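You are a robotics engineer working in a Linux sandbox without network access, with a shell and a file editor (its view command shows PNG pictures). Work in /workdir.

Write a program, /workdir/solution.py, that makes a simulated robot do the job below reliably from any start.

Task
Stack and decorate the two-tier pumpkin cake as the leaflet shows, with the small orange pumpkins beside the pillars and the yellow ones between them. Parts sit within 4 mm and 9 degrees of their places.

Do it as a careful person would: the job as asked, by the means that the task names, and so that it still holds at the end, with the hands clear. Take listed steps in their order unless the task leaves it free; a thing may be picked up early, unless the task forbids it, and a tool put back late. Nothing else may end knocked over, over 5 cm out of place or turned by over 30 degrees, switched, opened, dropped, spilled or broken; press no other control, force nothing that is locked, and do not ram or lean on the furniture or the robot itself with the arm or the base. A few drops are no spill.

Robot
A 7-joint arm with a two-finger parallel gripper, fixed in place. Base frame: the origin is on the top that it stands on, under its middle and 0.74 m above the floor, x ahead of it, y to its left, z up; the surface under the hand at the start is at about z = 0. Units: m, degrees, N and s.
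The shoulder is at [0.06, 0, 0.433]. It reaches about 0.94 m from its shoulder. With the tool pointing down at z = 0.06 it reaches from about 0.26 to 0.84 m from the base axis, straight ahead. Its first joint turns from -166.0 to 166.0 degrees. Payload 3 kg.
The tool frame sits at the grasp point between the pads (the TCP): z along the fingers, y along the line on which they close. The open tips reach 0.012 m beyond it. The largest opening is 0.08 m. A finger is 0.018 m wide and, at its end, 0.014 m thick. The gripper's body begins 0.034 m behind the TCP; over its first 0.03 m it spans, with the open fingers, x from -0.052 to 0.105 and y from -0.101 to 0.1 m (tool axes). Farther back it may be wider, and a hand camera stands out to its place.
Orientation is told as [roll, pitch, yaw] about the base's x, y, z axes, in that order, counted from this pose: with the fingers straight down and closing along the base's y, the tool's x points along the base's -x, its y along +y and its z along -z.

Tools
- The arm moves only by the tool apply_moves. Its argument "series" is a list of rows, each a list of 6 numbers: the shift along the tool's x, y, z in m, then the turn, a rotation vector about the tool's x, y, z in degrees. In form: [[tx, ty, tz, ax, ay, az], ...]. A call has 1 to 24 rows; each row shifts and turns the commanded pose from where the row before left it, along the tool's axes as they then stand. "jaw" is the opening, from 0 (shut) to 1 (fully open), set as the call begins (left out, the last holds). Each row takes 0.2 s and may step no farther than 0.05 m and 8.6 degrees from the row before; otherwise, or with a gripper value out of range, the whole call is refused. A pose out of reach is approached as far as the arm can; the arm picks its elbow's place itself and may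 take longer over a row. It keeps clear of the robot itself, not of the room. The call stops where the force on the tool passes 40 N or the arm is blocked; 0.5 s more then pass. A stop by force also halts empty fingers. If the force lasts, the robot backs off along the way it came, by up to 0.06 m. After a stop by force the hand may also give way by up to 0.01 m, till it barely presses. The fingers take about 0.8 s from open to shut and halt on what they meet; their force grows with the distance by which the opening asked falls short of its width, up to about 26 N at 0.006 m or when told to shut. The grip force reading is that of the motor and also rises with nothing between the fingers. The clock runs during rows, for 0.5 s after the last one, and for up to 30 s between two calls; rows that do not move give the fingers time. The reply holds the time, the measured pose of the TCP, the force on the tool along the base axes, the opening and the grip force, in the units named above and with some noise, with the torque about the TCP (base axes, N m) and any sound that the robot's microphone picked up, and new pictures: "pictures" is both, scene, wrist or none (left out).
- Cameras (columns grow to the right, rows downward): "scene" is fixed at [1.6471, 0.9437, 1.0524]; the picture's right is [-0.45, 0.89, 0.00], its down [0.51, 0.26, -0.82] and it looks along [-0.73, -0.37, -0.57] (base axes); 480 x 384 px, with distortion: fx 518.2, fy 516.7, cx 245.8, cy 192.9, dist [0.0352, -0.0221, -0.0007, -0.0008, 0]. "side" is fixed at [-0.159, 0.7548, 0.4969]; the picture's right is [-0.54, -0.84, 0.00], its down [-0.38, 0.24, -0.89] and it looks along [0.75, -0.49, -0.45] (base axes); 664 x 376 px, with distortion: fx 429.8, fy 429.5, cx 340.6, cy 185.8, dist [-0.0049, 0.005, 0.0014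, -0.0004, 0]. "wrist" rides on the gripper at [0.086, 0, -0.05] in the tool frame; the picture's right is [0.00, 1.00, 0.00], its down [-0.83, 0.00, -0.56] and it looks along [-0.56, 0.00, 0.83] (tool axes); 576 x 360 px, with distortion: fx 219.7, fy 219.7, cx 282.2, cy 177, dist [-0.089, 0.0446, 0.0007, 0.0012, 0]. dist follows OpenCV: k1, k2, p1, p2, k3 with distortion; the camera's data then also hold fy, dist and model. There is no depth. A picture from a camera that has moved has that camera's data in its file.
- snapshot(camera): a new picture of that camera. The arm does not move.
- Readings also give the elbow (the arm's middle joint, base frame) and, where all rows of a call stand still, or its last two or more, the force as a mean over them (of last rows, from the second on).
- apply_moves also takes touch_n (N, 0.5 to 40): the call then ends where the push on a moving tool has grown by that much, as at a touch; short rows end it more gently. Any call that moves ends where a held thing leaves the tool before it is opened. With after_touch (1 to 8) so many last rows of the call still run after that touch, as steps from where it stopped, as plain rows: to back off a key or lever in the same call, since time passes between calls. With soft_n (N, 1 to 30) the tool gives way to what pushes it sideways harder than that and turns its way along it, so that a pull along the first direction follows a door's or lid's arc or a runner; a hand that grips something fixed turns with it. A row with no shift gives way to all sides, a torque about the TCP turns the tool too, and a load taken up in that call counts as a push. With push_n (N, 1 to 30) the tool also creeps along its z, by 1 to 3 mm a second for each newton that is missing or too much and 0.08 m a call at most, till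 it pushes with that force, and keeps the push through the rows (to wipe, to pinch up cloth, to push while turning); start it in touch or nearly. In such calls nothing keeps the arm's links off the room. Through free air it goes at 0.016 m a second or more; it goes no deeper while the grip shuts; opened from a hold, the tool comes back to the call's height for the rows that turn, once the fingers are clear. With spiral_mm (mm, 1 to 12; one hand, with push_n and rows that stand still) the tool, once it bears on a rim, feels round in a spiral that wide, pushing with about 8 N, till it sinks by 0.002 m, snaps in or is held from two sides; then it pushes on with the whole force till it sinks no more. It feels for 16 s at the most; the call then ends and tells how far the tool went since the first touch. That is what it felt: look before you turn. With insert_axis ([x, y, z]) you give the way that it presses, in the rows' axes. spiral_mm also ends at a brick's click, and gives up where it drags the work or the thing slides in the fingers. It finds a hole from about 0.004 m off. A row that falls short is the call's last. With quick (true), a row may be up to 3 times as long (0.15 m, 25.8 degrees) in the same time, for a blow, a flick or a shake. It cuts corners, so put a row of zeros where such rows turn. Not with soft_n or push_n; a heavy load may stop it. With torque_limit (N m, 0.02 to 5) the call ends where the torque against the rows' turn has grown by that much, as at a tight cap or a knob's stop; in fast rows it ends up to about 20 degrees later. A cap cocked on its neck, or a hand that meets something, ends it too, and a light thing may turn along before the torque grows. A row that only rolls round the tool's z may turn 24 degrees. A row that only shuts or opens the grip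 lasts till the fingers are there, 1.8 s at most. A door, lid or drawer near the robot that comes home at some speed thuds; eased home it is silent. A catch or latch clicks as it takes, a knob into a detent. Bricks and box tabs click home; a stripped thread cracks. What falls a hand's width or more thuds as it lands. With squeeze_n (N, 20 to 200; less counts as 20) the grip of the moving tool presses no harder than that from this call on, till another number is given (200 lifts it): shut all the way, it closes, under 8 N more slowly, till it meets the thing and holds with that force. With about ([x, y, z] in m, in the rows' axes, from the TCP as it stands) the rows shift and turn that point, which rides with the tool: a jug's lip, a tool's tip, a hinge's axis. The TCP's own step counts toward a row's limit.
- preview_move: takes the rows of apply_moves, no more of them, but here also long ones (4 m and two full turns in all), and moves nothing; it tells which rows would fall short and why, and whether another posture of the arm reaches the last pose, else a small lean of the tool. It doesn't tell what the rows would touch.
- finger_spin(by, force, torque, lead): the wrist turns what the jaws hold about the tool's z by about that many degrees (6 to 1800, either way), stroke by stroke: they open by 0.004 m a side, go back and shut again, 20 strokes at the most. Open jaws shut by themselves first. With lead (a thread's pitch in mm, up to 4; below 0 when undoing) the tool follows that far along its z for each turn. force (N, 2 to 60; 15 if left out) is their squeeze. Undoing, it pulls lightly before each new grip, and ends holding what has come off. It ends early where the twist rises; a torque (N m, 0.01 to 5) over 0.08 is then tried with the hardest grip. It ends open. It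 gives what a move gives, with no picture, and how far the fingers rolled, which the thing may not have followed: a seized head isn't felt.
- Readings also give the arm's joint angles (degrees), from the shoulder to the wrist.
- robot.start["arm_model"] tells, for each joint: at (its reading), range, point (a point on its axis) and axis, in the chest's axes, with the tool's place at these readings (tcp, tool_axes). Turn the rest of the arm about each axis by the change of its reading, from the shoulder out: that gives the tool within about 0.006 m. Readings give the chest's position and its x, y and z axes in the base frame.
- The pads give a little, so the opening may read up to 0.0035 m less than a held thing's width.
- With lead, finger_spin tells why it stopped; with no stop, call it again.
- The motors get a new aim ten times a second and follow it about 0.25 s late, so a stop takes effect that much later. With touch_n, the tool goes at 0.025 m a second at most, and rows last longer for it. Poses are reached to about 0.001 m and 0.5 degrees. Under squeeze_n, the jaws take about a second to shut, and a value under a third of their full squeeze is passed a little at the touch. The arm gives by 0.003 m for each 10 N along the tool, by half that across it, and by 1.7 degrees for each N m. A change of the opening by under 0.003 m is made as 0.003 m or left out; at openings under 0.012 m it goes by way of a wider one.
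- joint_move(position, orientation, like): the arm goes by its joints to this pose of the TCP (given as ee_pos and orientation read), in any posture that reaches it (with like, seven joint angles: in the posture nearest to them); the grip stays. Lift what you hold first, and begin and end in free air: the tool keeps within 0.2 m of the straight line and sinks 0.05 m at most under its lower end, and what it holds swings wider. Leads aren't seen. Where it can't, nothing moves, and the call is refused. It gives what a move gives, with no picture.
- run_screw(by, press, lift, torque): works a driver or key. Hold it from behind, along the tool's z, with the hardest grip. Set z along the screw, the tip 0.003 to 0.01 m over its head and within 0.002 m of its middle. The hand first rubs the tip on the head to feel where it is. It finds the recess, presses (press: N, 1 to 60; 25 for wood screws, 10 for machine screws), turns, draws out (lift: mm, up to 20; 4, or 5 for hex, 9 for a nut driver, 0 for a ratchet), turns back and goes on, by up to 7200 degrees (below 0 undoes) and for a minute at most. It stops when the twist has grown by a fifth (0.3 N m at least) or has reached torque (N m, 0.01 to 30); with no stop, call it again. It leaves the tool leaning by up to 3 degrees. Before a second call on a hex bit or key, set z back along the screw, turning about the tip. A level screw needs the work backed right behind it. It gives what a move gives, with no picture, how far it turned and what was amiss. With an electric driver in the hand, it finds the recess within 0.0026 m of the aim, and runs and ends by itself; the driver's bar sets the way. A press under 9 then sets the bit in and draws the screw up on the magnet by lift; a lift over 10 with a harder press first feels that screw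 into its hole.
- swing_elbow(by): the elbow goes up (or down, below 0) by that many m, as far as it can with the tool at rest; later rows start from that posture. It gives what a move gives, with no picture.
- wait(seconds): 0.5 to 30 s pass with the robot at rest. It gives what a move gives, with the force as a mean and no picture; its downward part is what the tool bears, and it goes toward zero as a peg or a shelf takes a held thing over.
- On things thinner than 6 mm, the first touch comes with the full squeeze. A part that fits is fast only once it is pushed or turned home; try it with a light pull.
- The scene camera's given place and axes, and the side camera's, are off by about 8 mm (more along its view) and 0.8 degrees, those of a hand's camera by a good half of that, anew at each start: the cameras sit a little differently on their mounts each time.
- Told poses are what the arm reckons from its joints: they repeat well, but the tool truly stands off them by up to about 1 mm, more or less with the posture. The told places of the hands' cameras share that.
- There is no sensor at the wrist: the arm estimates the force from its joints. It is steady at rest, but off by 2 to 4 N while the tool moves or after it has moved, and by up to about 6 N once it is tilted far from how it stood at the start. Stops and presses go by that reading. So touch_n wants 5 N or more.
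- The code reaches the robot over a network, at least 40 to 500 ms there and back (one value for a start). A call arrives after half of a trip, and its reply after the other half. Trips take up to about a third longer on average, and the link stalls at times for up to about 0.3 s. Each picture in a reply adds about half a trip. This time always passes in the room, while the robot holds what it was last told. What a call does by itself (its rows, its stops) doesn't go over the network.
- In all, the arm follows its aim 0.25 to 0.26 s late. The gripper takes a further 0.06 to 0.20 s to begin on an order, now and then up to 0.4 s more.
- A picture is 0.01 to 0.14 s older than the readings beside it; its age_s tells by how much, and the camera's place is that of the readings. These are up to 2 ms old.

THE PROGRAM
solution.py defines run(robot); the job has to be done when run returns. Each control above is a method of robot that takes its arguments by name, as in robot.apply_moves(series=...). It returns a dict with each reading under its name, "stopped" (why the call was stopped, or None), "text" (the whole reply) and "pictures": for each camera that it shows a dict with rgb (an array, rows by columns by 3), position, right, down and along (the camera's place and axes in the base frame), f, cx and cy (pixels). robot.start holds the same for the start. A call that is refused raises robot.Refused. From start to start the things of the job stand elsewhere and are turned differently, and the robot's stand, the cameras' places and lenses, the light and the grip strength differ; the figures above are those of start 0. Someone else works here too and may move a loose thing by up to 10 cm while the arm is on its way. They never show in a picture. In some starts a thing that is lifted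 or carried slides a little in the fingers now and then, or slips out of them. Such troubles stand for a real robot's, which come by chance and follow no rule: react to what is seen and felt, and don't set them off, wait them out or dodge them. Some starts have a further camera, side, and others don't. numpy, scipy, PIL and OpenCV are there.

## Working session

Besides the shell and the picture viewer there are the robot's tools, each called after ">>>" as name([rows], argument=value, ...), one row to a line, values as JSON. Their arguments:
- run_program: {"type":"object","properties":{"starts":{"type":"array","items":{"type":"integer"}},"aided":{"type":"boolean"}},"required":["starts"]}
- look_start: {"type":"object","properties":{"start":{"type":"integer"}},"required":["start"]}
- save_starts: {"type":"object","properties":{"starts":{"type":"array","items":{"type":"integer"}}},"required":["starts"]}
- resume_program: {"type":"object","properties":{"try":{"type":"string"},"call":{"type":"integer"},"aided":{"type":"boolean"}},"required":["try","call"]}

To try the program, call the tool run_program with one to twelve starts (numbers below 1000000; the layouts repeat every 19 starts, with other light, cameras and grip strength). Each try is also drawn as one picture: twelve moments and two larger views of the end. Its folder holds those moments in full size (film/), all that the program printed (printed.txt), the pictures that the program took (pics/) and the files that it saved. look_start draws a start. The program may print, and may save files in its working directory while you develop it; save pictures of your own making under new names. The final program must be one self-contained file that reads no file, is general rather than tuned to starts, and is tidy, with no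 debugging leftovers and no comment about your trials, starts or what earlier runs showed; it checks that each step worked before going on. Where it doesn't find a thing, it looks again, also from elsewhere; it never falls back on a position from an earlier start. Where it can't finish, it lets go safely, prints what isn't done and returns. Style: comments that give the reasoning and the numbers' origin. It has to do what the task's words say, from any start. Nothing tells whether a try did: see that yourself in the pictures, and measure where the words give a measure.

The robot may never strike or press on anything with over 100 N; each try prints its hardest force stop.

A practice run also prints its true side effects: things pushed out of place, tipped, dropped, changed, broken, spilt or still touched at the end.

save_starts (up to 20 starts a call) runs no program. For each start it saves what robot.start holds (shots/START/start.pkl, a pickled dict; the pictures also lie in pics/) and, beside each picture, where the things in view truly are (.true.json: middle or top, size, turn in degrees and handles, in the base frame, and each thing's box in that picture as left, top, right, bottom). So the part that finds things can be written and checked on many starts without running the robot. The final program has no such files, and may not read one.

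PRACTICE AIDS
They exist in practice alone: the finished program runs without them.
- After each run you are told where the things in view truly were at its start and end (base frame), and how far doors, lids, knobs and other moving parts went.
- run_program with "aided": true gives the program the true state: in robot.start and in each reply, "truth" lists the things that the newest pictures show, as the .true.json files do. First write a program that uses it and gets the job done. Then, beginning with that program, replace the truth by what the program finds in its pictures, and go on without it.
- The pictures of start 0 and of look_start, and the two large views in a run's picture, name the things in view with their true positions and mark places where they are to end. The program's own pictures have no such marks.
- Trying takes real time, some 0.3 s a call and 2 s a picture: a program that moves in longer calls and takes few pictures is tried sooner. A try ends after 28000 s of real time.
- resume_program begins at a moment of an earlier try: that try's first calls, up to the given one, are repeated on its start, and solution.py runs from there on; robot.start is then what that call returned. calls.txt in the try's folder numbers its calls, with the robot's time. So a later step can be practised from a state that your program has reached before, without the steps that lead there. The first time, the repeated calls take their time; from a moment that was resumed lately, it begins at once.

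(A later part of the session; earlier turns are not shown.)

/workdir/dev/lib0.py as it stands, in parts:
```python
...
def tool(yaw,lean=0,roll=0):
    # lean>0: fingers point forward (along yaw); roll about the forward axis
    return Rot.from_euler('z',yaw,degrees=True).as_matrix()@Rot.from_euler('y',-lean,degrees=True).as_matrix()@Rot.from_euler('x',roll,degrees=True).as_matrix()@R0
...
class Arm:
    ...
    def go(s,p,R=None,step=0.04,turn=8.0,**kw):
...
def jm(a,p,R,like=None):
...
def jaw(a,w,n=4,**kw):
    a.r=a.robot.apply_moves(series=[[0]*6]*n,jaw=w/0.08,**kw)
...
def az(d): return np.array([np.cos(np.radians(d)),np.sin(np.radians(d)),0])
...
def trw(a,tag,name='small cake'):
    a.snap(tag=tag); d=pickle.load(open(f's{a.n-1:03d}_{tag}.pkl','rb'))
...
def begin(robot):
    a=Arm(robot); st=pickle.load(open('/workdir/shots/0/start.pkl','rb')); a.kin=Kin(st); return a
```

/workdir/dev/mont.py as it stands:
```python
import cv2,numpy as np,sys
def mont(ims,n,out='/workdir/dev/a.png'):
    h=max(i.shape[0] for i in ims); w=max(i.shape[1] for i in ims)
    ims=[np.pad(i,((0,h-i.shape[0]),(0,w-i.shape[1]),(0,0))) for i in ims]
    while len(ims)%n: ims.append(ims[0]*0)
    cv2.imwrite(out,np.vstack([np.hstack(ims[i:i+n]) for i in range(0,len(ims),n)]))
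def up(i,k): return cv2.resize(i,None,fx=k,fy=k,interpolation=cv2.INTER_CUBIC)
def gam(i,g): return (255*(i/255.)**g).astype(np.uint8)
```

View /workdir/dev/a.png

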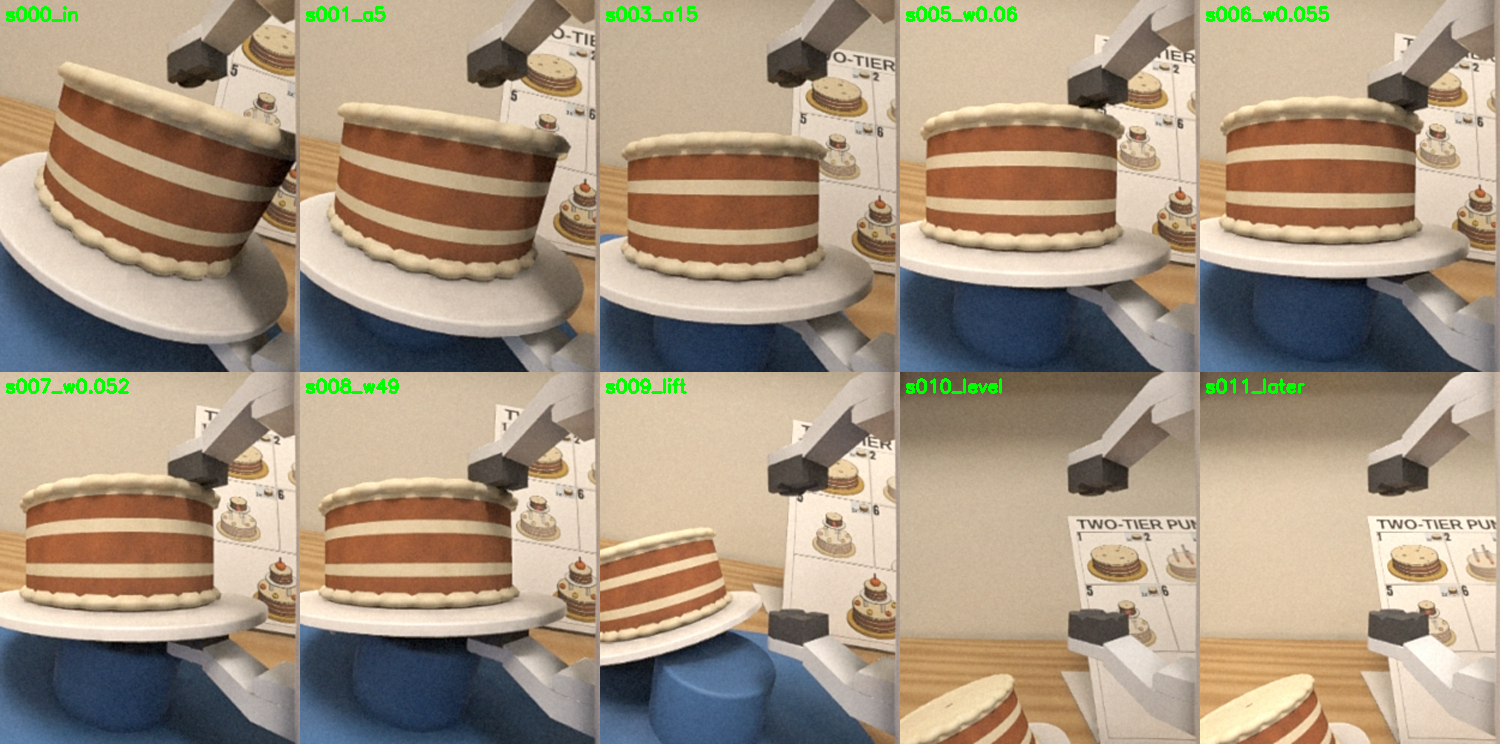

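```bash
cd /workdir; ls; cat dev/lib0.py; echo ------; diff <(cat dev/lib0.py) solution.py
```

```text
dev
pics
runs
shots
solution.py
start0
import numpy as np, cv2, pickle
from scipy.spatial.transform import Rotation as Rot
R0=np.diag([-1.,1,-1])
def rot(rpy): return Rot.from_euler('xyz',rpy,degrees=True).as_matrix()@R0
def rpy(R): return Rot.from_matrix(R@R0).as_euler('xyz',degrees=True)
def tool(yaw,lean=0,roll=0):
    # lean>0: fingers point forward (along yaw); roll about the forward axis
    return Rot.from_euler('z',yaw,degrees=True).as_matrix()@Rot.from_euler('y',-lean,degrees=True).as_matrix()@Rot.from_euler('x',roll,degrees=True).as_matrix()@R0
CAM=np.array([0.086,0,-0.05]); ALONG=np.array([-0.563,0,0.826])
class Arm:
    verbose=False
    def __init__(s,robot):
        s.robot=robot; s.r=robot.start; s.n=0; s.log=[]; s.cmd=(s.p,s.R)
    @property
    def p(s): return np.array(s.r['ee_pos'])
    @property
    def R(s): return rot(s.r['orientation'])
    def rows(s,p,R,step=0.04,turn=8.0):
        p0,Ra=s.cmd
        rv=Rot.from_matrix(Ra.T@R).as_rotvec()
        n=int(max(1,np.ceil(np.linalg.norm(p-p0)/step),np.ceil(np.degrees(np.linalg.norm(rv))/turn)))
        out=[]
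        for i in range(n):
            Ri=Ra@Rot.from_rotvec(rv*i/n).as_matrix()
            out.append([*(Ri.T@(p-p0)/n),*np.degrees(rv/n)])
        return [[float(x) for x in r] for r in out]
    def go(s,p,R=None,step=0.04,turn=8.0,**kw):
        p=np.array(p,float); R=s.R if R is None else R
        rows=s.rows(p,R,step,turn)
        for i in range(0,len(rows),24):
            s.r=s.robot.apply_moves(series=rows[i:i+24],**kw)
            if s.r['stopped']: break
        s.cmd=(s.p,s.R) if s.r['stopped'] else (p,R)
        if s.r['stopped'] or np.linalg.norm(s.p-p)>0.0016 or s.verbose: print('go',np.round(p,4),'err mm',np.round((s.p-p)*1000,1),'deg',np.round(np.degrees(Rot.from_matrix(s.R@R.T).as_rotvec()),1),'F',s.r['contact_force'],'M',s.r['moment'],'w',s.r['grip_width'],s.r['grip_force'],'q',np.round(s.r['joint angles']).astype(int),'t',s.r['clock'],s.r['stopped'],[l for l in s.r['text'].split('\n') if ':' not in l or 'sound' in l])
        return s.r
    def snap(s,cam='wrist',tag=''):
        r=s.robot.snapshot(camera=cam)
        pic=r['pictures'][cam]
        d=dict(pic); d['ee_pos']=s.p; d['R']=s.R; d['truth']=r.get('truth'); d['w']=s.r['grip_width']
        pickle.dump(d,open(f's{s.n:03d}_{tag}.pkl','wb'))
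        cv2.imwrite(f's{s.n:03d}_{tag}.png',pic['rgb'][...,::-1])
        s.n+=1
        return pic
    def view(s,target,R,d,tag='',**kw):
        s.go(np.array(target)-R@ALONG*d-R@CAM,R,**kw)
        return s.snap('wrist',tag)
class Kin:
    def __init__(s,start):
        m=start['arm_model']; C=np.array(start['chest axes']).T; o=np.array(start['chest position'])
        s.q0=np.array(m['at']); s.lo,s.hi=np.array(m['range']).T
        s.pt=np.array(m['point'])@C.T+o; s.ax=np.array(m['axis'])@C.T; s.ax/=np.linalg.norm(s.ax,axis=1)[:,None]
        s.tcp=C@m['tcp']+o; s.Rt=Rot.from_matrix(C@np.array(m['tool_axes']).T).as_matrix()
    def fk(s,q):
        Rs=Rot.from_rotvec(s.ax*np.radians(q-s.q0)[:,None]).as_matrix()
        R=np.eye(3); t=np.zeros(3); P=np.empty((7,3)); A=np.empty((7,3))
        for i in range(7):
            P[i]=R@s.pt[i]+t; A[i]=R@s.ax[i]
            R=R@Rs[i]; t=P[i]-R@s.pt[i]
        return R@s.tcp+t,R@s.Rt,P,A
    def ik(s,p,R,q,w=np.array([.3,.3,2,.3,1,.3,.1]),pref=None):
        q=np.array(q,float); pref=q.copy() if pref is None else pref
        for it in range(80):
            pp,RR,P,A=s.fk(q)
            e=np.r_[p-pp,0.3*Rot.from_matrix(R@RR.T).as_rotvec()]
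            J=np.vstack([np.cross(A,pp-P).T,0.3*A.T])
            Ji=J.T@np.linalg.inv(J@J.T+1e-4*np.eye(6))
            g=w*np.radians(pref-q)*0.2+ (np.exp((s.lo-q)/8)-np.exp((q-s.hi)/8))*0.5
            dq=Ji@e+(g-Ji@(J@g))*(it<60)
            dq*=min(1,0.3/np.abs(dq).max())
            q=np.clip(q+np.degrees(dq),s.lo+1,s.hi-1)
        return q if np.linalg.norm(e)<1e-3 else None
def seed(p,R):
    az=np.degrees(np.arctan2(p[1],p[0]-0.06)); f=R[:,1]; yaw=np.degrees(np.arctan2(-f[0],f[1]))
    q7=(az-yaw+225)%360-225
    return np.array([az,15,0,125,0,45,q7])
def jm(a,p,R,like=None):
    p=np.array(p,float)
    q=a.kin.ik(p,R,seed(p,R) if like is None else like)
    if q is None: raise RuntimeError(f'NO IK {p} {rpy(R)}')
    try: a.r=a.robot.joint_move(position=[float(x) for x in p],orientation=[float(x) for x in rpy(R)],like=[float(x) for x in q])
    except a.robot.Refused as e: print('refused',e); return False
    a.cmd=(p,R)
    print('jm',np.round(p,4),'err',np.round((a.p-p)*1e3,1),'deg',np.round(np.degrees(Rot.from_matrix(a.R@R.T).as_rotvec()),1),'like',np.round(q),'q',a.r['joint angles'],'fk err',np.round((a.kin.fk(np.array(a.r['joint angles']))[0]-a.p)*1e3,1),'F',a.r['contact_force'],'t',a.r['clock'],a.r['stopped'])
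    return True
def campose(target,R,d): return np.array(target)-R@ALONG*d-R@CAM

def jaw(a,w,n=4,**kw):
    a.r=a.robot.apply_moves(series=[[0]*6]*n,jaw=w/0.08,**kw)
    if a.verbose or w==0: print('jaw',w,'->',a.r['grip_width'],a.r['grip_force'],a.r['ee_pos'],a.r['orientation'],'F',a.r['contact_force'],a.r['moment'],a.r['clock'])
def tr(a,name):
    for c in ('scene','side'):
        r=a.robot.snapshot(camera=c); t=[(t['centre'],t['yaw'],t['tilt'],t['foot_top_z']) for t in r['truth'] if name in t['name']]
        if t: print('TRUTH',name,t); return t
def az(d): return np.array([np.cos(np.radians(d)),np.sin(np.radians(d)),0])
Z=np.array([0,0,1.])

def side_tool(phi,th,sg):
    t=np.radians(th); e=az(phi); u=-(np.cos(t)*e+np.sin(t)*Z); n=-np.sin(t)*e+np.cos(t)*Z
    y=sg*n
    return np.stack([np.cross(y,u),y,u],1),u,n
def anyik(k,p,R,n=40):
    rng=np.random.default_rng(0); out=[]
    for i in range(n):
        q=seed(p,R); q[2]=rng.uniform(-60,60); q[4]=rng.uniform(-150,150); q[5]=rng.uniform(0,150); q[6]=rng.uniform(-200,110)
        pref=q.copy(); pref[2]=0
        q=k.ik(p,R,q,w=np.array([0,0,2,0,0,0,0]),pref=pref)
        if q is not None and not any(np.abs(q-o).max()<15 for o in out): out.append(q)
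    return out
def trw(a,tag,name='small cake'):
    a.snap(tag=tag); d=pickle.load(open(f's{a.n-1:03d}_{tag}.pkl','rb'))
    print('   TRUTH',tag,[(t['centre'],t['yaw'],t['tilt'],t['foot_top_z']) for t in d['truth'] if name in t['name']],'w',a.r['grip_width'],a.r['grip_force'],'F',a.r['contact_force'],a.r['moment'])
def thmin(zr,w,o,floor):
    for th in np.arange(0,60,0.25):
        t=np.radians(th)
        if zr+w/2*np.cos(t)+(0.012-o)*np.sin(t)>=floor+np.interp(th,[0,5,15,25,35,45,55],[0.1,0.0968,0.0867,0.0735,0.0588,0.0422,0.03]): return th
class Tier:
    def __init__(s,a,phi=151,floor=0.0145):
        s.a=a; s.T=np.array([0.757,0.209,0]); s.phi=phi; s.e=az(phi); s.floor=floor
    def pose(s,al,sh,w,o,th=None):
        al=np.radians(al); L=0.098-sh
        rim=s.T+(-0.03+L*np.cos(al))*s.e+(0.052+L*np.sin(al))*Z
        th=thmin(rim[2],w,o,s.floor) if th is None else th
        R,u,n=side_tool(s.phi,th,1)
        return rim+w/2*n-(0.012-o)*u,R
def begin(robot):
    a=Arm(robot); st=pickle.load(open('/workdir/shots/0/start.pkl','rb')); a.kin=Kin(st); return a
------
126a127,148
> def run(robot):
>     a=begin(robot)
>     T=np.array([0.757,0.209,0]); phi=127; sg=1; e=az(phi); d=0.018
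>     def pose(al,th,w,d,o=0.017,drop=0):
>         R,u,n=side_tool(phi,th,sg); al=np.radians(al); L=0.098-d
>         rim=T+(-0.03+L*np.cos(al))*e+(0.052+L*np.sin(al)-drop)*Z
>         return rim+w/2*n-(0.012-o)*u,R
>     jaw(a,0.08); a.go(a.p+0.1*Z)
>     th=29
>     p,R=pose(0,th,0.08,-0.02,drop=0.002)
>     jm(a,p+0.15*Z,R,like=np.array([31,50,0,88,-86,56,-129.]))
>     a.go(p+0.02*Z,R,step=0.02); a.go(p,R,step=0.004)
>     a.go(*pose(0,th,0.08,d,drop=0.002),step=0.005); trw(a,'in')
>     for al,th in ((5,21),(10,16),(15,16)):
>         a.go(*pose(al,th,0.08,d),step=0.002,turn=1); trw(a,f'a{al}')
>     for w in (0.07,0.06,0.055,0.052):
>         a.go(*pose(15,16,w,d),step=0.002,turn=1); jaw(a,w,1); trw(a,f'w{w}')
>     jaw(a,0.049,2); trw(a,'w49')
>     p,R=a.cmd
>     a.go(p+0.02*Z,R,step=0.004); trw(a,'lift')
>     a.go(p+0.1*Z,side_tool(phi,0,sg)[0],step=0.006,turn=2); a.r=robot.wait(seconds=1); trw(a,'level')
>     a.r=robot.wait(seconds=20); trw(a,'later')
```

```bash
cd /workdir; ls runs; cat dev/show.py dev/pr.sh dev/sq.py dev/lay.py dev/rect.py; ls runs/023*/ runs/023*/pics | head -80
```

```text
002_start1
003_start0
004_start17
005_start0
006_start0
007_start0
008_start0
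009_start0
010_start0
011_start0
011_start1
011_start12
011_start4
012_start0
013_start0
014_start0
015_start0
016_start0
017_start0
018_start0
019_start0
020_start0
021_start0
022_start0
023_start0
import sys,glob
from mont import *
run=sys.argv[1]; mode=sys.argv[2]
fs=sorted(glob.glob(f'/workdir/runs/{run}_*/s[0-9]*.png'))
if len(sys.argv)>3: fs=[fs[int(k)] for k in sys.argv[3:]]
out=[]
for f in fs:
    i=cv2.imread(f)
    if i.shape[1]==576:
        i=up(gam(np.rot90(i[100:350,130:440],1),.8),1.2) if mode=='side' else up(gam(i[::-1,::-1][0:300,170:420],.8),1.6)
    i=i.copy(); cv2.putText(i,f.split('/')[-1][:-4],(5,20),0,0.6,(0,255,0),2); out.append(i)
mont(out,5)
sed -e 's/ q \[[^]]*\]//; s/like \[[^]]*\]//; s/fk err \[[^]]*\]//; s/ deg \[[^]]*\]//; s/ M \[[^]]*\]//; s/None \[\]//' /workdir/runs/$1*/printed.txt | cut -c1-200
from rect import *; import sys
from scipy.spatial.transform import Rotation as Rot
from scipy.ndimage import map_coordinates, gaussian_filter1d
run=int(sys.argv[1]); phi=np.radians(float(sys.argv[2]))
for f in sorted(glob.glob(f'/workdir/runs/{run:03d}_*/s[0-9]*.pkl')):
    p=pickle.load(open(f,'rb')); t=[t for t in p['truth'] if 'small cake' in t['name']]
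    if not t or p['rgb'].shape[1]!=576: continue
    t=t[0]; e=np.array([np.cos(phi),np.sin(phi),0]); Rm=Rot.from_rotvec(np.cross(e,[0,0,1])*np.radians(t['tilt'])).as_matrix()
    c=(p['position']-t['centre'])@Rm; a0=np.arctan2(c[1],c[0])
    a=a0+np.linspace(-.25,.25,15); z=np.arange(-0.02,0.05,0.0001)
    P=t['centre']+np.stack(np.broadcast_arrays(0.045*np.cos(a)[:,None],0.045*np.sin(a)[:,None],z[None]),-1)@Rm.T
    uv=project(p,P); im=p['rgb'].astype(float); g=im[...,2]/(im[...,0]+5)
    v=map_coordinates(g,[uv[...,1],uv[...,0]],order=1).mean(0); m=v<0.5
    ed=z[1:][m[1:]!=m[:-1]]*1e3; ed=ed[ed>-13.5]
    print(f.split('/')[-1],p['w'],np.round(ed,1),np.round(ed[5]-ed[0],1) if len(ed)>5 else '')
import json,glob,numpy as np
def things(s):
    out={}
    for f in sorted(glob.glob(f'/workdir/shots/{s}/pics/*.true.json')):
        for t in json.load(open(f))['things']:
            l=out.setdefault(t['name'],[])
            if not any(u['centre']==t['centre'] for u in l): l.append(t)
    return out
if __name__=='__main__':
  for s in range(19):
    t=things(s); C=t['large cake tier'][0]; T=t['small cake tier'][0]; Lf=t.get('cake leaflet',[dict(centre=[0,0],yaw=0)])[0]
    d=np.array(C['centre'][:2])-T['centre'][:2]; by=(T['yaw'])%360-180; cy=C['yaw']%360-180
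    print(s,'T',T['centre'][:2],'by',by,'cy',cy,'dist %.3f'%np.linalg.norm(d),'dir rel board %.0f'%((np.degrees(np.arctan2(d[1],d[0]))-by)%360),'leaf',Lf['centre'][:2],Lf['yaw'],'reach %.3f'%np.hypot(T['centre'][0]-.06,T['centre'][1]),'side' if glob.glob(f'/workdir/shots/{s}/pics/*side.png') else '')
import pickle,glob,cv2,numpy as np
def project(pic,P):
    d=np.asarray(P)-pic['position']
    z=d@pic['along']; x=d@pic['right']/z; y=d@pic['down']/z
    k1,k2,p1,p2,k3=pic['dist']; r2=x*x+y*y; k=1+k1*r2+k2*r2**2+k3*r2**3
    return np.stack([pic['f']*(x*k+2*p1*x*y+p2*(r2+2*x*x))+pic['cx'],pic['fy']*(y*k+p1*(r2+2*y*y)+2*p2*x*y)+pic['cy']],-1)
def rays(pic,uv):
    uv=np.asarray(uv,float).reshape(-1,1,2)
    K=np.array([[pic['f'],0,pic['cx']],[0,pic['fy'],pic['cy']],[0,0,1]])
    n=cv2.undistortPointsIter(uv,K,np.array(pic['dist'],float),None,None,(3,30,1e-9)).reshape(-1,2)
    return n[:,:1]*pic['right']+n[:,1:]*pic['down']+pic['along']
def onz(pic,uv,z):
    d=rays(pic,uv); return pic['position']+d*((z-pic['position'][2])/d[:,2])[:,None]
def ortho(pic,x0,x1,y0,y1,z,res):
    X,Y=np.meshgrid(np.arange(x0,x1,res),np.arange(y1,y0,-res))
    uv=project(pic,np.stack([X,Y,X*0+z],-1)).astype(np.float32)
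    return cv2.remap(pic['rgb'],uv[...,0],uv[...,1],cv2.INTER_CUBIC)[...,::-1].copy()
def start(s): return pickle.load(open(f'/workdir/shots/{s}/start.pkl','rb'))
def tri(obs):
    A=np.zeros((3,3)); b=np.zeros(3)
    for pic,uv in obs:
        d=rays(pic,uv)[0]; d/=np.linalg.norm(d); M=np.eye(3)-np.outer(d,d); A+=M; b+=M@pic['position']
    return np.linalg.solve(A,b)
def L(run,k): return pickle.load(open(glob.glob(f'/workdir/runs/{run:03d}_*/s{k:03d}*.pkl')[0],'rb'))
runs/023_start0/:
calls.txt
film
film.png
pics
printed.txt
s000_in.pkl
s000_in.png
s001_a5.pkl
s001_a5.png
s002_a10.pkl
s002_a10.png
s003_a15.pkl
s003_a15.png
s004_w0.07.pkl
s004_w0.07.png
s005_w0.06.pkl
s005_w0.06.png
s006_w0.055.pkl
s006_w0.055.png
s007_w0.052.pkl
s007_w0.052.png
s008_w49.pkl
s008_w49.png
s009_lift.pkl
s009_lift.png
s010_level.pkl
s010_level.png
s011_later.pkl
s011_later.png
solution.py

runs/023_start0/pics:
178_scene.json
178_scene.png
186_wrist.json
186_wrist.png
188_wrist.json
188_wrist.png
191_wrist.json
191_wrist.png
193_wrist.json
193_wrist.png
196_wrist.json
196_wrist.png
199_wrist.json
199_wrist.png
202_wrist.json
202_wrist.png
206_wrist.json
206_wrist.png
208_wrist.json
208_wrist.png
210_wrist.json
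210_wrist.png
214_wrist.json
214_wrist.png
217_wrist.json
217_wrist.png
```

View /workdir/start0/pics/000_scene.png

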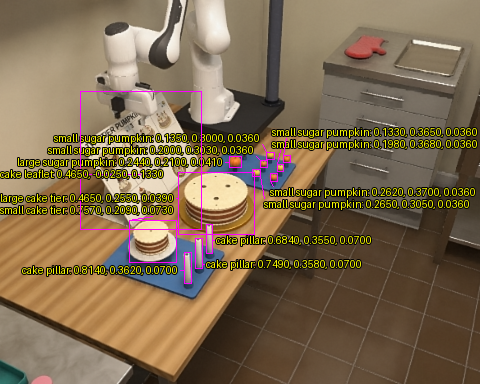

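View /workdir/start0/pics/000_side.png

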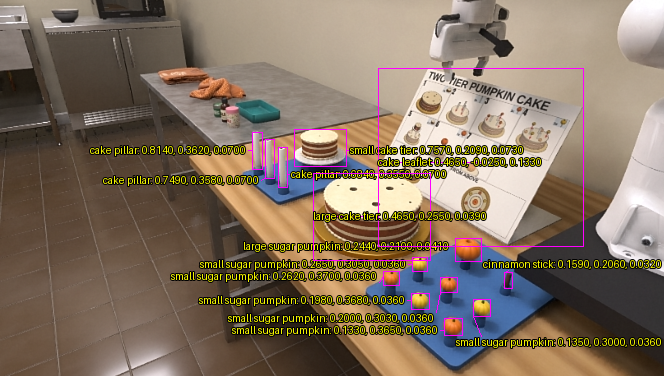

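```bash
cd /workdir; cat shots/0/pics/*scene*.true.json | head -c 6000; echo; bash dev/pr.sh 023; ls -la dev
```

```text
{"time_s": 0.0, "things": [{"name": "cake pillar", "centre": [0.684, 0.355, 0.07], "size": [0.016, 0.016, 0.115], "yaw": -177.0, "tilt": 0, "foot_top_z": [0.012, 0.127], "box": [206, 224, 212, 253]}, {"name": "cake pillar", "centre": [0.749, 0.358, 0.07], "size": [0.016, 0.016, 0.115], "yaw": -177.0, "tilt": 0, "foot_top_z": [0.012, 0.127], "box": [195, 238, 202, 268]}, {"name": "cake pillar", "centre": [0.814, 0.362, 0.07], "size": [0.016, 0.016, 0.115], "yaw": -177.0, "tilt": 0, "foot_top_z": [0.012, 0.127], "box": [184, 252, 191, 283]}, {"name": "small sugar pumpkin", "centre": [0.262, 0.37, 0.036], "size": [0.025, 0.025, 0.044], "yaw": -178.0, "tilt": 0, "foot_top_z": [0.014, 0.058], "box": [270, 173, 277, 181]}, {"name": "small sugar pumpkin", "centre": [0.198, 0.368, 0.036], "size": [0.025, 0.025, 0.044], "yaw": -178.0, "tilt": 0, "foot_top_z": [0.014, 0.058], "box": [277, 164, 283, 171]}, {"name": "small sugar pumpkin", "centre": [0.2, 0.303, 0.036], "size": [0.025, 0.025, 0.044], "yaw": -178.0, "tilt": 0, "foot_top_z": [0.014, 0.058], "box": [260, 160, 267, 167]}, {"name": "small sugar pumpkin", "centre": [0.265, 0.305, 0.036], "size": [0.025, 0.025, 0.044], "yaw": -178.0, "tilt": 0, "foot_top_z": [0.014, 0.058], "box": [252, 169, 260, 176]}, {"name": "small sugar pumpkin", "centre": [0.133, 0.365, 0.036], "size": [0.025, 0.025, 0.044], "yaw": -178.0, "tilt": 0, "foot_top_z": [0.014, 0.058], "box": [283, 155, 290, 162]}, {"name": "small sugar pumpkin", "centre": [0.135, 0.3, 0.036], "size": [0.025, 0.025, 0.044], "yaw": -178.0, "tilt": 0, "foot_top_z": [0.014, 0.058], "box": [266, 152, 274, 159]}, {"name": "small cake tier", "centre": [0.757,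 0.209, 0.073], "size": [0.136, 0.136, 0.066], "yaw": -177.0, "tilt": 0, "foot_top_z": [0.04, 0.106], "box": [129, 220, 176, 262]}, {"name": "large sugar pumpkin", "centre": [0.244, 0.21, 0.041], "size": [0.044, 0.044, 0.054], "yaw": -178.0, "tilt": 0, "foot_top_z": [0.014, 0.068], "box": [229, 156, 241, 167]}, {"name": "cinnamon stick", "centre": [0.159, 0.206, 0.032], "size": [0.008, 0.008, 0.04], "yaw": -178.0, "tilt": 0, "foot_top_z": [0.012, 0.052]}, {"name": "cake leaflet", "centre": [0.465, -0.025, 0.133], "size": [0.42, 0.193, 0.265], "yaw": 180.0, "tilt": 0, "foot_top_z": [0.0, 0.265], "box": [80, 91, 201, 229]}, {"name": "large cake tier", "centre": [0.465, 0.255, 0.039], "size": [0.25, 0.25, 0.078], "yaw": -180.0, "tilt": 0, "foot_top_z": [0.0, 0.078], "box": [178, 172, 254, 234]}]}
jm [0.7183 0.2603 0.2326] err [0.7 0.  0.1]   F [-0.2, -5.1, 0.1] t 174.4 None
go [0.7183 0.2603 0.0826] err mm [-0.2 -0.4  4. ] F [1.5, -2.5, -1.1] w 0.0796 0.2 t 178.6 stopped in row 6: the force on the tool passed its limit at 40 N (the readings are from after the stop); the 
   TRUTH in [([0.757, 0.209, 0.073], -177.0, 0, [0.04, 0.106])] w 0.0796 0.1 F [0.0, -3.0, 0.2] [-0.01, 0.18, 0.08]
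   TRUTH a5 [([0.759, 0.206, 0.075], -177.0, 5, [0.034, 0.116])] w 0.0799 0.5 F [1.7, -4.5, -2.4] [0.01, 0.02, -0.17]
   TRUTH a10 [([0.762, 0.203, 0.077], -177.0, 10, [0.029, 0.126])] w 0.0799 0.5 F [2.1, -5.3, -1.9] [-0.03, 0.12, 0.08]
   TRUTH a15 [([0.764, 0.201, 0.079], -176.0, 15, [0.023, 0.135])] w 0.0799 0.5 F [0.7, -5.4, -2.5] [-0.04, 0.08, 0.05]
   TRUTH w0.07 [([0.764, 0.2, 0.079], -176.0, 15, [0.023, 0.134])] w 0.0698 0.1 F [0.6, -5.8, -1.3] [0.05, -0.06, 0.06]
   TRUTH w0.06 [([0.764, 0.2, 0.079], -176.0, 15, [0.023, 0.134])] w 0.0601 0.6 F [0.6, -5.6, -0.7] [0.14, -0.02, 0.16]
   TRUTH w0.055 [([0.764, 0.199, 0.079], -176.0, 15, [0.023, 0.134])] w 0.0551 0.0 F [1.0, -5.3, -1.0] [0.12, -0.08, 0.13]
   TRUTH w0.052 [([0.765, 0.199, 0.077], -176.0, 16, [0.02, 0.135])] w 0.0511 1.9 F [1.5, -7.3, 2.4] [0.11, -0.01, 0.16]
   TRUTH w49 [([0.765, 0.199, 0.076], -176.0, 17, [0.018, 0.135])] w 0.049 2.1 F [1.7, -5.4, 0.3] [0.18, -0.09, 0.07]
   TRUTH lift [([0.8, 0.16, 0.061], -176.0, 27, [-0.01, 0.132])] w 0.0482 0.0 F [-0.2, -4.9, -1.6] [-0.05, 0.16, 0.1]
   TRUTH level [([0.8, 0.16, 0.061], -176.0, 27, [-0.01, 0.133])] w 0.0482 0.1 F [0.8, -7.1, -2.0] [-0.25, 0.01, 0.02]
   TRUTH later [([0.8, 0.16, 0.061], -176.0, 27, [-0.01, 0.133])] w 0.0482 0.2 F [1.0, -7.0, -1.8] [-0.23, 0.03, 0.0]
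total 23476
drwxr-xr-x 2 agent agent    4096 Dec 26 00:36 .
drwxr-xr-x 7 agent agent    4096 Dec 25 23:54 ..
-rw-r--r-- 1 agent agent 1708219 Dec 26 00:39 a.png
-rw-r--r-- 1 agent agent 5719956 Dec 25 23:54 all_scene.png
-rw-r--r-- 1 agent agent 7344835 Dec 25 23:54 all_side.png
-rw-r--r-- 1 agent agent 6360133 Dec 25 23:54 all_wrist.png
-rw-r--r-- 1 agent agent 1718352 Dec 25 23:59 b.png
-rw-r--r-- 1 agent agent    2580 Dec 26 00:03 ba.py
-rw-r--r-- 1 agent agent 1124509 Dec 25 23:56 c.png
-rw-r--r-- 1 agent agent     872 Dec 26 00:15 lay.py
-rw-r--r-- 1 agent agent    7050 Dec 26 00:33 lib0.py
-rw-r--r-- 1 agent agent     474 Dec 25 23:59 mont.py
-rw-r--r-- 1 agent agent     892 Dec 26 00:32 ov.py
-rw-r--r-- 1 agent agent     165 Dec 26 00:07 pr.sh
-rw-r--r-- 1 agent agent    1386 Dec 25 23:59 rect.py
-rw-r--r-- 1 agent agent     477 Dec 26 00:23 show.py
-rw-r--r-- 1 agent agent    1067 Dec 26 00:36 sq.py
```

```bash
cd /workdir; cat dev/lib0.py > solution.py; cat >> solution.py <<'E'
def run(robot):
    a=begin(robot)
    T=np.array([0.757,0.209,0]); yaw=-27; e=az(yaw); R=tool(yaw,0); z=0.076*Z
    jaw(a,0.08); a.go(a.p+0.1*Z)
    jm(a,T-0.04*e+z+0.12*Z,R)
    a.go(T-0.04*e+z+0.04*Z,R,step=0.02); trw(a,'above')
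    a.go(T-0.04*e+z,R,step=0.005); trw(a,'down')
    for s in (-30,-25,-20,-15,-10,-5,0,5,11):
        a.go(T+s*1e-3*e+z,R,step=0.002); trw(a,f's{s}')
    p,R=a.cmd
    a.go(p+0.01*Z,R,step=0.002); trw(a,'lift')
    a.go(p+0.04*Z,R,step=0.004); trw(a,'lift2')
E
```

```text
(no output)
```

>>> resume_program(try="006_start0", call=149, aided=true)

```text
start 0: the program ran to its end; ended at 199 s after 29 calls; force stops 0; side effects: none; picture: runs/024_start0/film.png
truly, at the start (base frame, m): cake pillar middle [0.684, 0.355, 0.07], turned -177.0 degrees; cake pillar middle [0.749, 0.358, 0.07], turned -177.0 degrees; cake pillar middle [0.814, 0.362, 0.07], turned -177.0 degrees; small sugar pumpkin middle [0.262, 0.37, 0.036], turned -178.0 degrees; small sugar pumpkin middle [0.198, 0.368, 0.036], turned -178.0 degrees; small sugar pumpkin middle [0.2, 0.303, 0.036], turned -178.0 degrees; small sugar pumpkin middle [0.265, 0.305, 0.036], turned -178.0 degrees; small sugar pumpkin middle [0.133, 0.365, 0.036], turned -178.0 degrees; small sugar pumpkin middle [0.135, 0.3, 0.036], turned -178.0 degrees; small cake tier middle [0.757, 0.209, 0.073], turned -177.0 degrees; large sugar pumpkin middle [0.244, 0.21, 0.041], turned -178.0 degrees; cinnamon stick middle [0.159, 0.206, 0.032], turned -178.0 degrees; cake leaflet middle [0.465, -0.025, 0.133], turned 180.0 degrees; large cake tier middle [0.465, 0.255, 0.039], turned -180.0 degrees
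truly, at the end (base frame, m): cake pillar middle [0.504, 0.278, 0.07], turned -177.0 degrees; cake pillar middle [0.464, 0.21, 0.07], turned -177.0 degrees; cake pillar middle [0.426, 0.277, 0.07], turned -175.0 degrees; small sugar pumpkin middle [0.262, 0.37, 0.036], turned -178.0 degrees; small sugar pumpkin middle [0.198, 0.368, 0.036], turned -178.0 degrees; small sugar pumpkin middle [0.2, 0.303, 0.036], turned -178.0 degrees; small sugar pumpkin middle [0.265, 0.305, 0.036], turned -178.0 degrees; small sugar pumpkin middle [0.133, 0.365, 0.036], turned -178.0 degrees; small sugar pumpkin middle [0.135, 0.3, 0.036], turned -178.0 degrees; small cake tier middle [0.798, 0.186, 0.075], turned -176.0 degrees; large sugar pumpkin middle [0.244, 0.21, 0.041], turned -178.0 degrees; cinnamon stick middle [0.159, 0.206, 0.032], turned -178.0 degrees; tier board middle [0.782, 0.23, 0.026], turned -174.0 degrees; large cake tier middle [0.465, 0.255, 0.039], turned 180.0 degrees; cake leaflet middle [0.465, -0.025, 0.133], turned 180.0 degrees
] w 0.0796 0.0 F [1.2, -0.1, 1.9] [-0.09, 0.44, 0.05]
   TRUTH s-30 [([0.76, 0.206, 0.073], -178.0, 0, [0.04, 0.106])] w 0.0799 1.2 F [-1.0, 0.9, 1.8] [-0.18, 0.08, 0.02]
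   TRUTH s-25 [([0.765, 0.204, 0.073], -178.0, 0, [0.04, 0.106])] w 0.0799 0.3 F [-2.7, 0.6, 3.5] [-0.17, 0.01, -0.01]
go [0.7392 0.2181 0.076 ] err mm [-2.4  1.9  0.7] deg [0.  0.2 0. ] F [-8.6, 2.6, 3.8] M [-0.29, -0.05, -0.03] w 0.0799 1.1 q [18 59  0 81  0 40 45] t 184.3 None []
   TRUTH s-20 [([0.766, 0.204, 0.073], -177.0, 0, [0.04, 0.107])] w 0.0799 1.1 F [-8.6, 2.6, 3.8] [-0.29, -0.05, -0.03]
go [0.7436 0.2158 0.076 ] err mm [-2.1  2.5  1.2] deg [0.1 0.3 0.1] F [-7.6, 3.5, 4.7] M [-0.16, 0.19, -0.01] w 0.0799 1.3 q [18 60  0 79  0 41 44] t 185.9 None []
   TRUTH s-15 [([0.771, 0.202, 0.074], -177.0, 2, [0.038, 0.109])] w 0.0799 1.3 F [-7.6, 3.5, 4.7] [-0.16, 0.19, -0.01]
go [0.7481 0.2135 0.076 ] err mm [-1.3  2.7  0.5] deg [0.1 0.  0.1] F [-5.7, 2.8, 3.8] M [0.11, 0.07, -0.01] w 0.0799 1.0 q [18 61  0 78  0 42 44] t 187.5 None []
   TRUTH s-10 [([0.776, 0.2, 0.073], -177.0, 1, [0.038, 0.109])] w 0.0799 1.0 F [-5.7, 2.8, 3.8] [0.11, 0.07, -0.01]
go [0.7525 0.2113 0.076 ] err mm [-2.   2.8  0.4] deg [0.2 0.1 0.1] F [-4.4, 2.8, 0.7] M [0.02, 0.08, -0.15] w 0.0799 1.1 q [17 61  0 77  1 42 44] t 189.1 None []
   TRUTH s-5 [([0.78, 0.198, 0.074], -177.0, 2, [0.038, 0.109])] w 0.0799 1.1 F [-4.4, 2.8, 0.7] [0.02, 0.08, -0.15]
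go [0.757 0.209 0.076] err mm [-1.   2.5  0.3] deg [0.1 0.  0.1] F [-5.1, 3.1, 2.6] M [0.09, 0.04, -0.13] w 0.0799 0.6 q [17 62  0 75  0 43 44] t 190.6 None []
   TRUTH s0 [([0.786, 0.195, 0.074], -177.0, 2, [0.037, 0.11])] w 0.0799 0.6 F [-5.1, 3.1, 2.6] [0.09, 0.04, -0.13]
go [0.7615 0.2067 0.076 ] err mm [-1.7  2.7  1.6] deg [0.1 0.3 0.1] F [-5.0, 1.5, -0.7] M [-0.03, -0.02, -0.19] w 0.0799 1.2 q [17 62  0 74  1 44 43] t 192.2 None []
   TRUTH s5 [([0.79, 0.193, 0.074], -177.0, 4, [0.036, 0.113])] w 0.0799 1.2 F [-5.0, 1.5, -0.7] [-0.03, -0.02, -0.19]
go [0.7668 0.204  0.076 ] err mm [-0.8  2.6  1.5] deg [0.1 0.  0.2] F [-6.0, 3.7, 4.9] M [-0.04, 0.04, -0.02] w 0.0799 1.6 q [16 64  0 72  1 45 43] t 194.0 None []
   TRUTH s11 [([0.796, 0.19, 0.074], -177.0, 4, [0.035, 0.114])] w 0.0799 1.6 F [-6.0, 3.7, 4.9] [-0.04, 0.04, -0.02]
   TRUTH lift [([0.798, 0.186, 0.075], -176.0, 8, [0.03, 0.121])] w 0.0796 0.0 F [0.1, -1.1, -0.8] [0.08, 0.21, -0.15]
   TRUTH lift2 [([0.798, 0.186, 0.075], -176.0, 8, [0.03, 0.121])] w 0.0796 0.1 F [0.7, 0.3, 0.6] [-0.11, 0.24, -0.07]
```

```bash
cd /workdir/dev; python show.py 024 front 1 2 4 7 10; cd ..; head -3 runs/024*/printed.txt | cut -c1-250
```

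```text
jm [0.7214 0.2272 0.196 ] err [0.  0.  0.5] deg [ 0.1 -0.  -0.1] like [19. 43. -0. 90. -0. 46. 46.] q [19.1, 43.0, -0.1, 90.5, 0.2, 46.4, 45.9] fk err [-0.1  0.8  0.1] F [0.2, 0.8, 1.5] t 174.8 None
   TRUTH above [([0.757, 0.209, 0.073], -177.0, 0, [0.04, 0.106])] w 0.0796 0.1 F [0.2, -0.2, 1.5] [0.11, 0.11, 0.02]
   TRUTH down [([0.757, 0.209, 0.073], -177.0, 0, [0.04, 0.106])] w 0.0796 0.0 F [1.2, -0.1, 1.9] [-0.09, 0.44, 0.05]
```

View /workdir/dev/a.png

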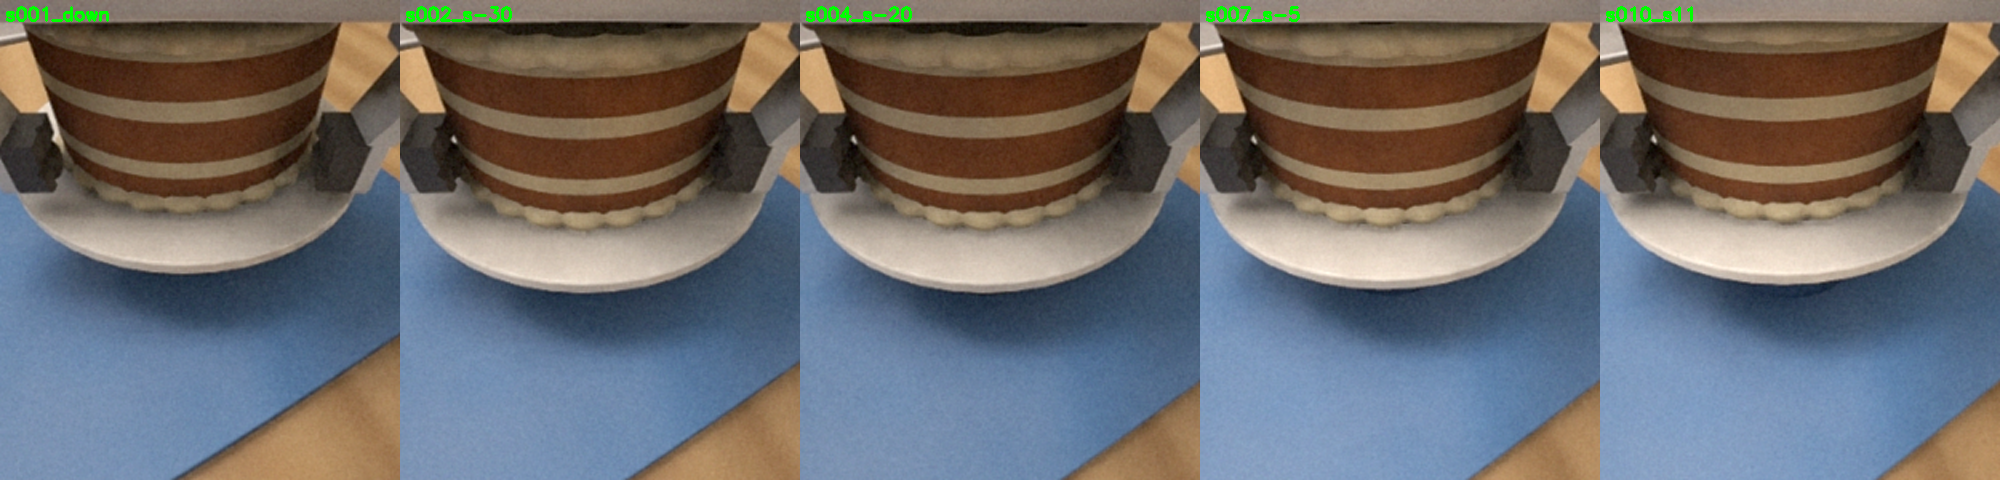

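```bash
cd /workdir; cat dev/lib0.py > solution.py; cat >> solution.py <<'E'
def run(robot):
    a=begin(robot)
    T=np.array([0.757,0.209,0]); yaw=-27; e=az(yaw); R=tool(yaw,0); z=0.076*Z
    jaw(a,0.08); a.go(a.p+0.1*Z)
    jm(a,T-0.04*e+z+0.12*Z,R)
    a.go(T-0.04*e+z+0.04*Z,R,step=0.02)
    a.go(T-0.04*e+z,R,step=0.005)
    for s in (-34,-32,-30):
        a.go(T+s*1e-3*e+z,R,step=0.002); trw(a,f's{s}')
    for w in (0.077,0.074,0.071):
        jaw(a,w,3); trw(a,f'w{w}')
    a.go(T-0.028*e+z,R,step=0.002); trw(a,'push')
    p,R=a.cmd
    a.go(p+0.004*Z,R,step=0.002); trw(a,'lift')
    a.go(p+0.02*Z,R,step=0.004); trw(a,'lift2')
E
```

```text
(no output)
```

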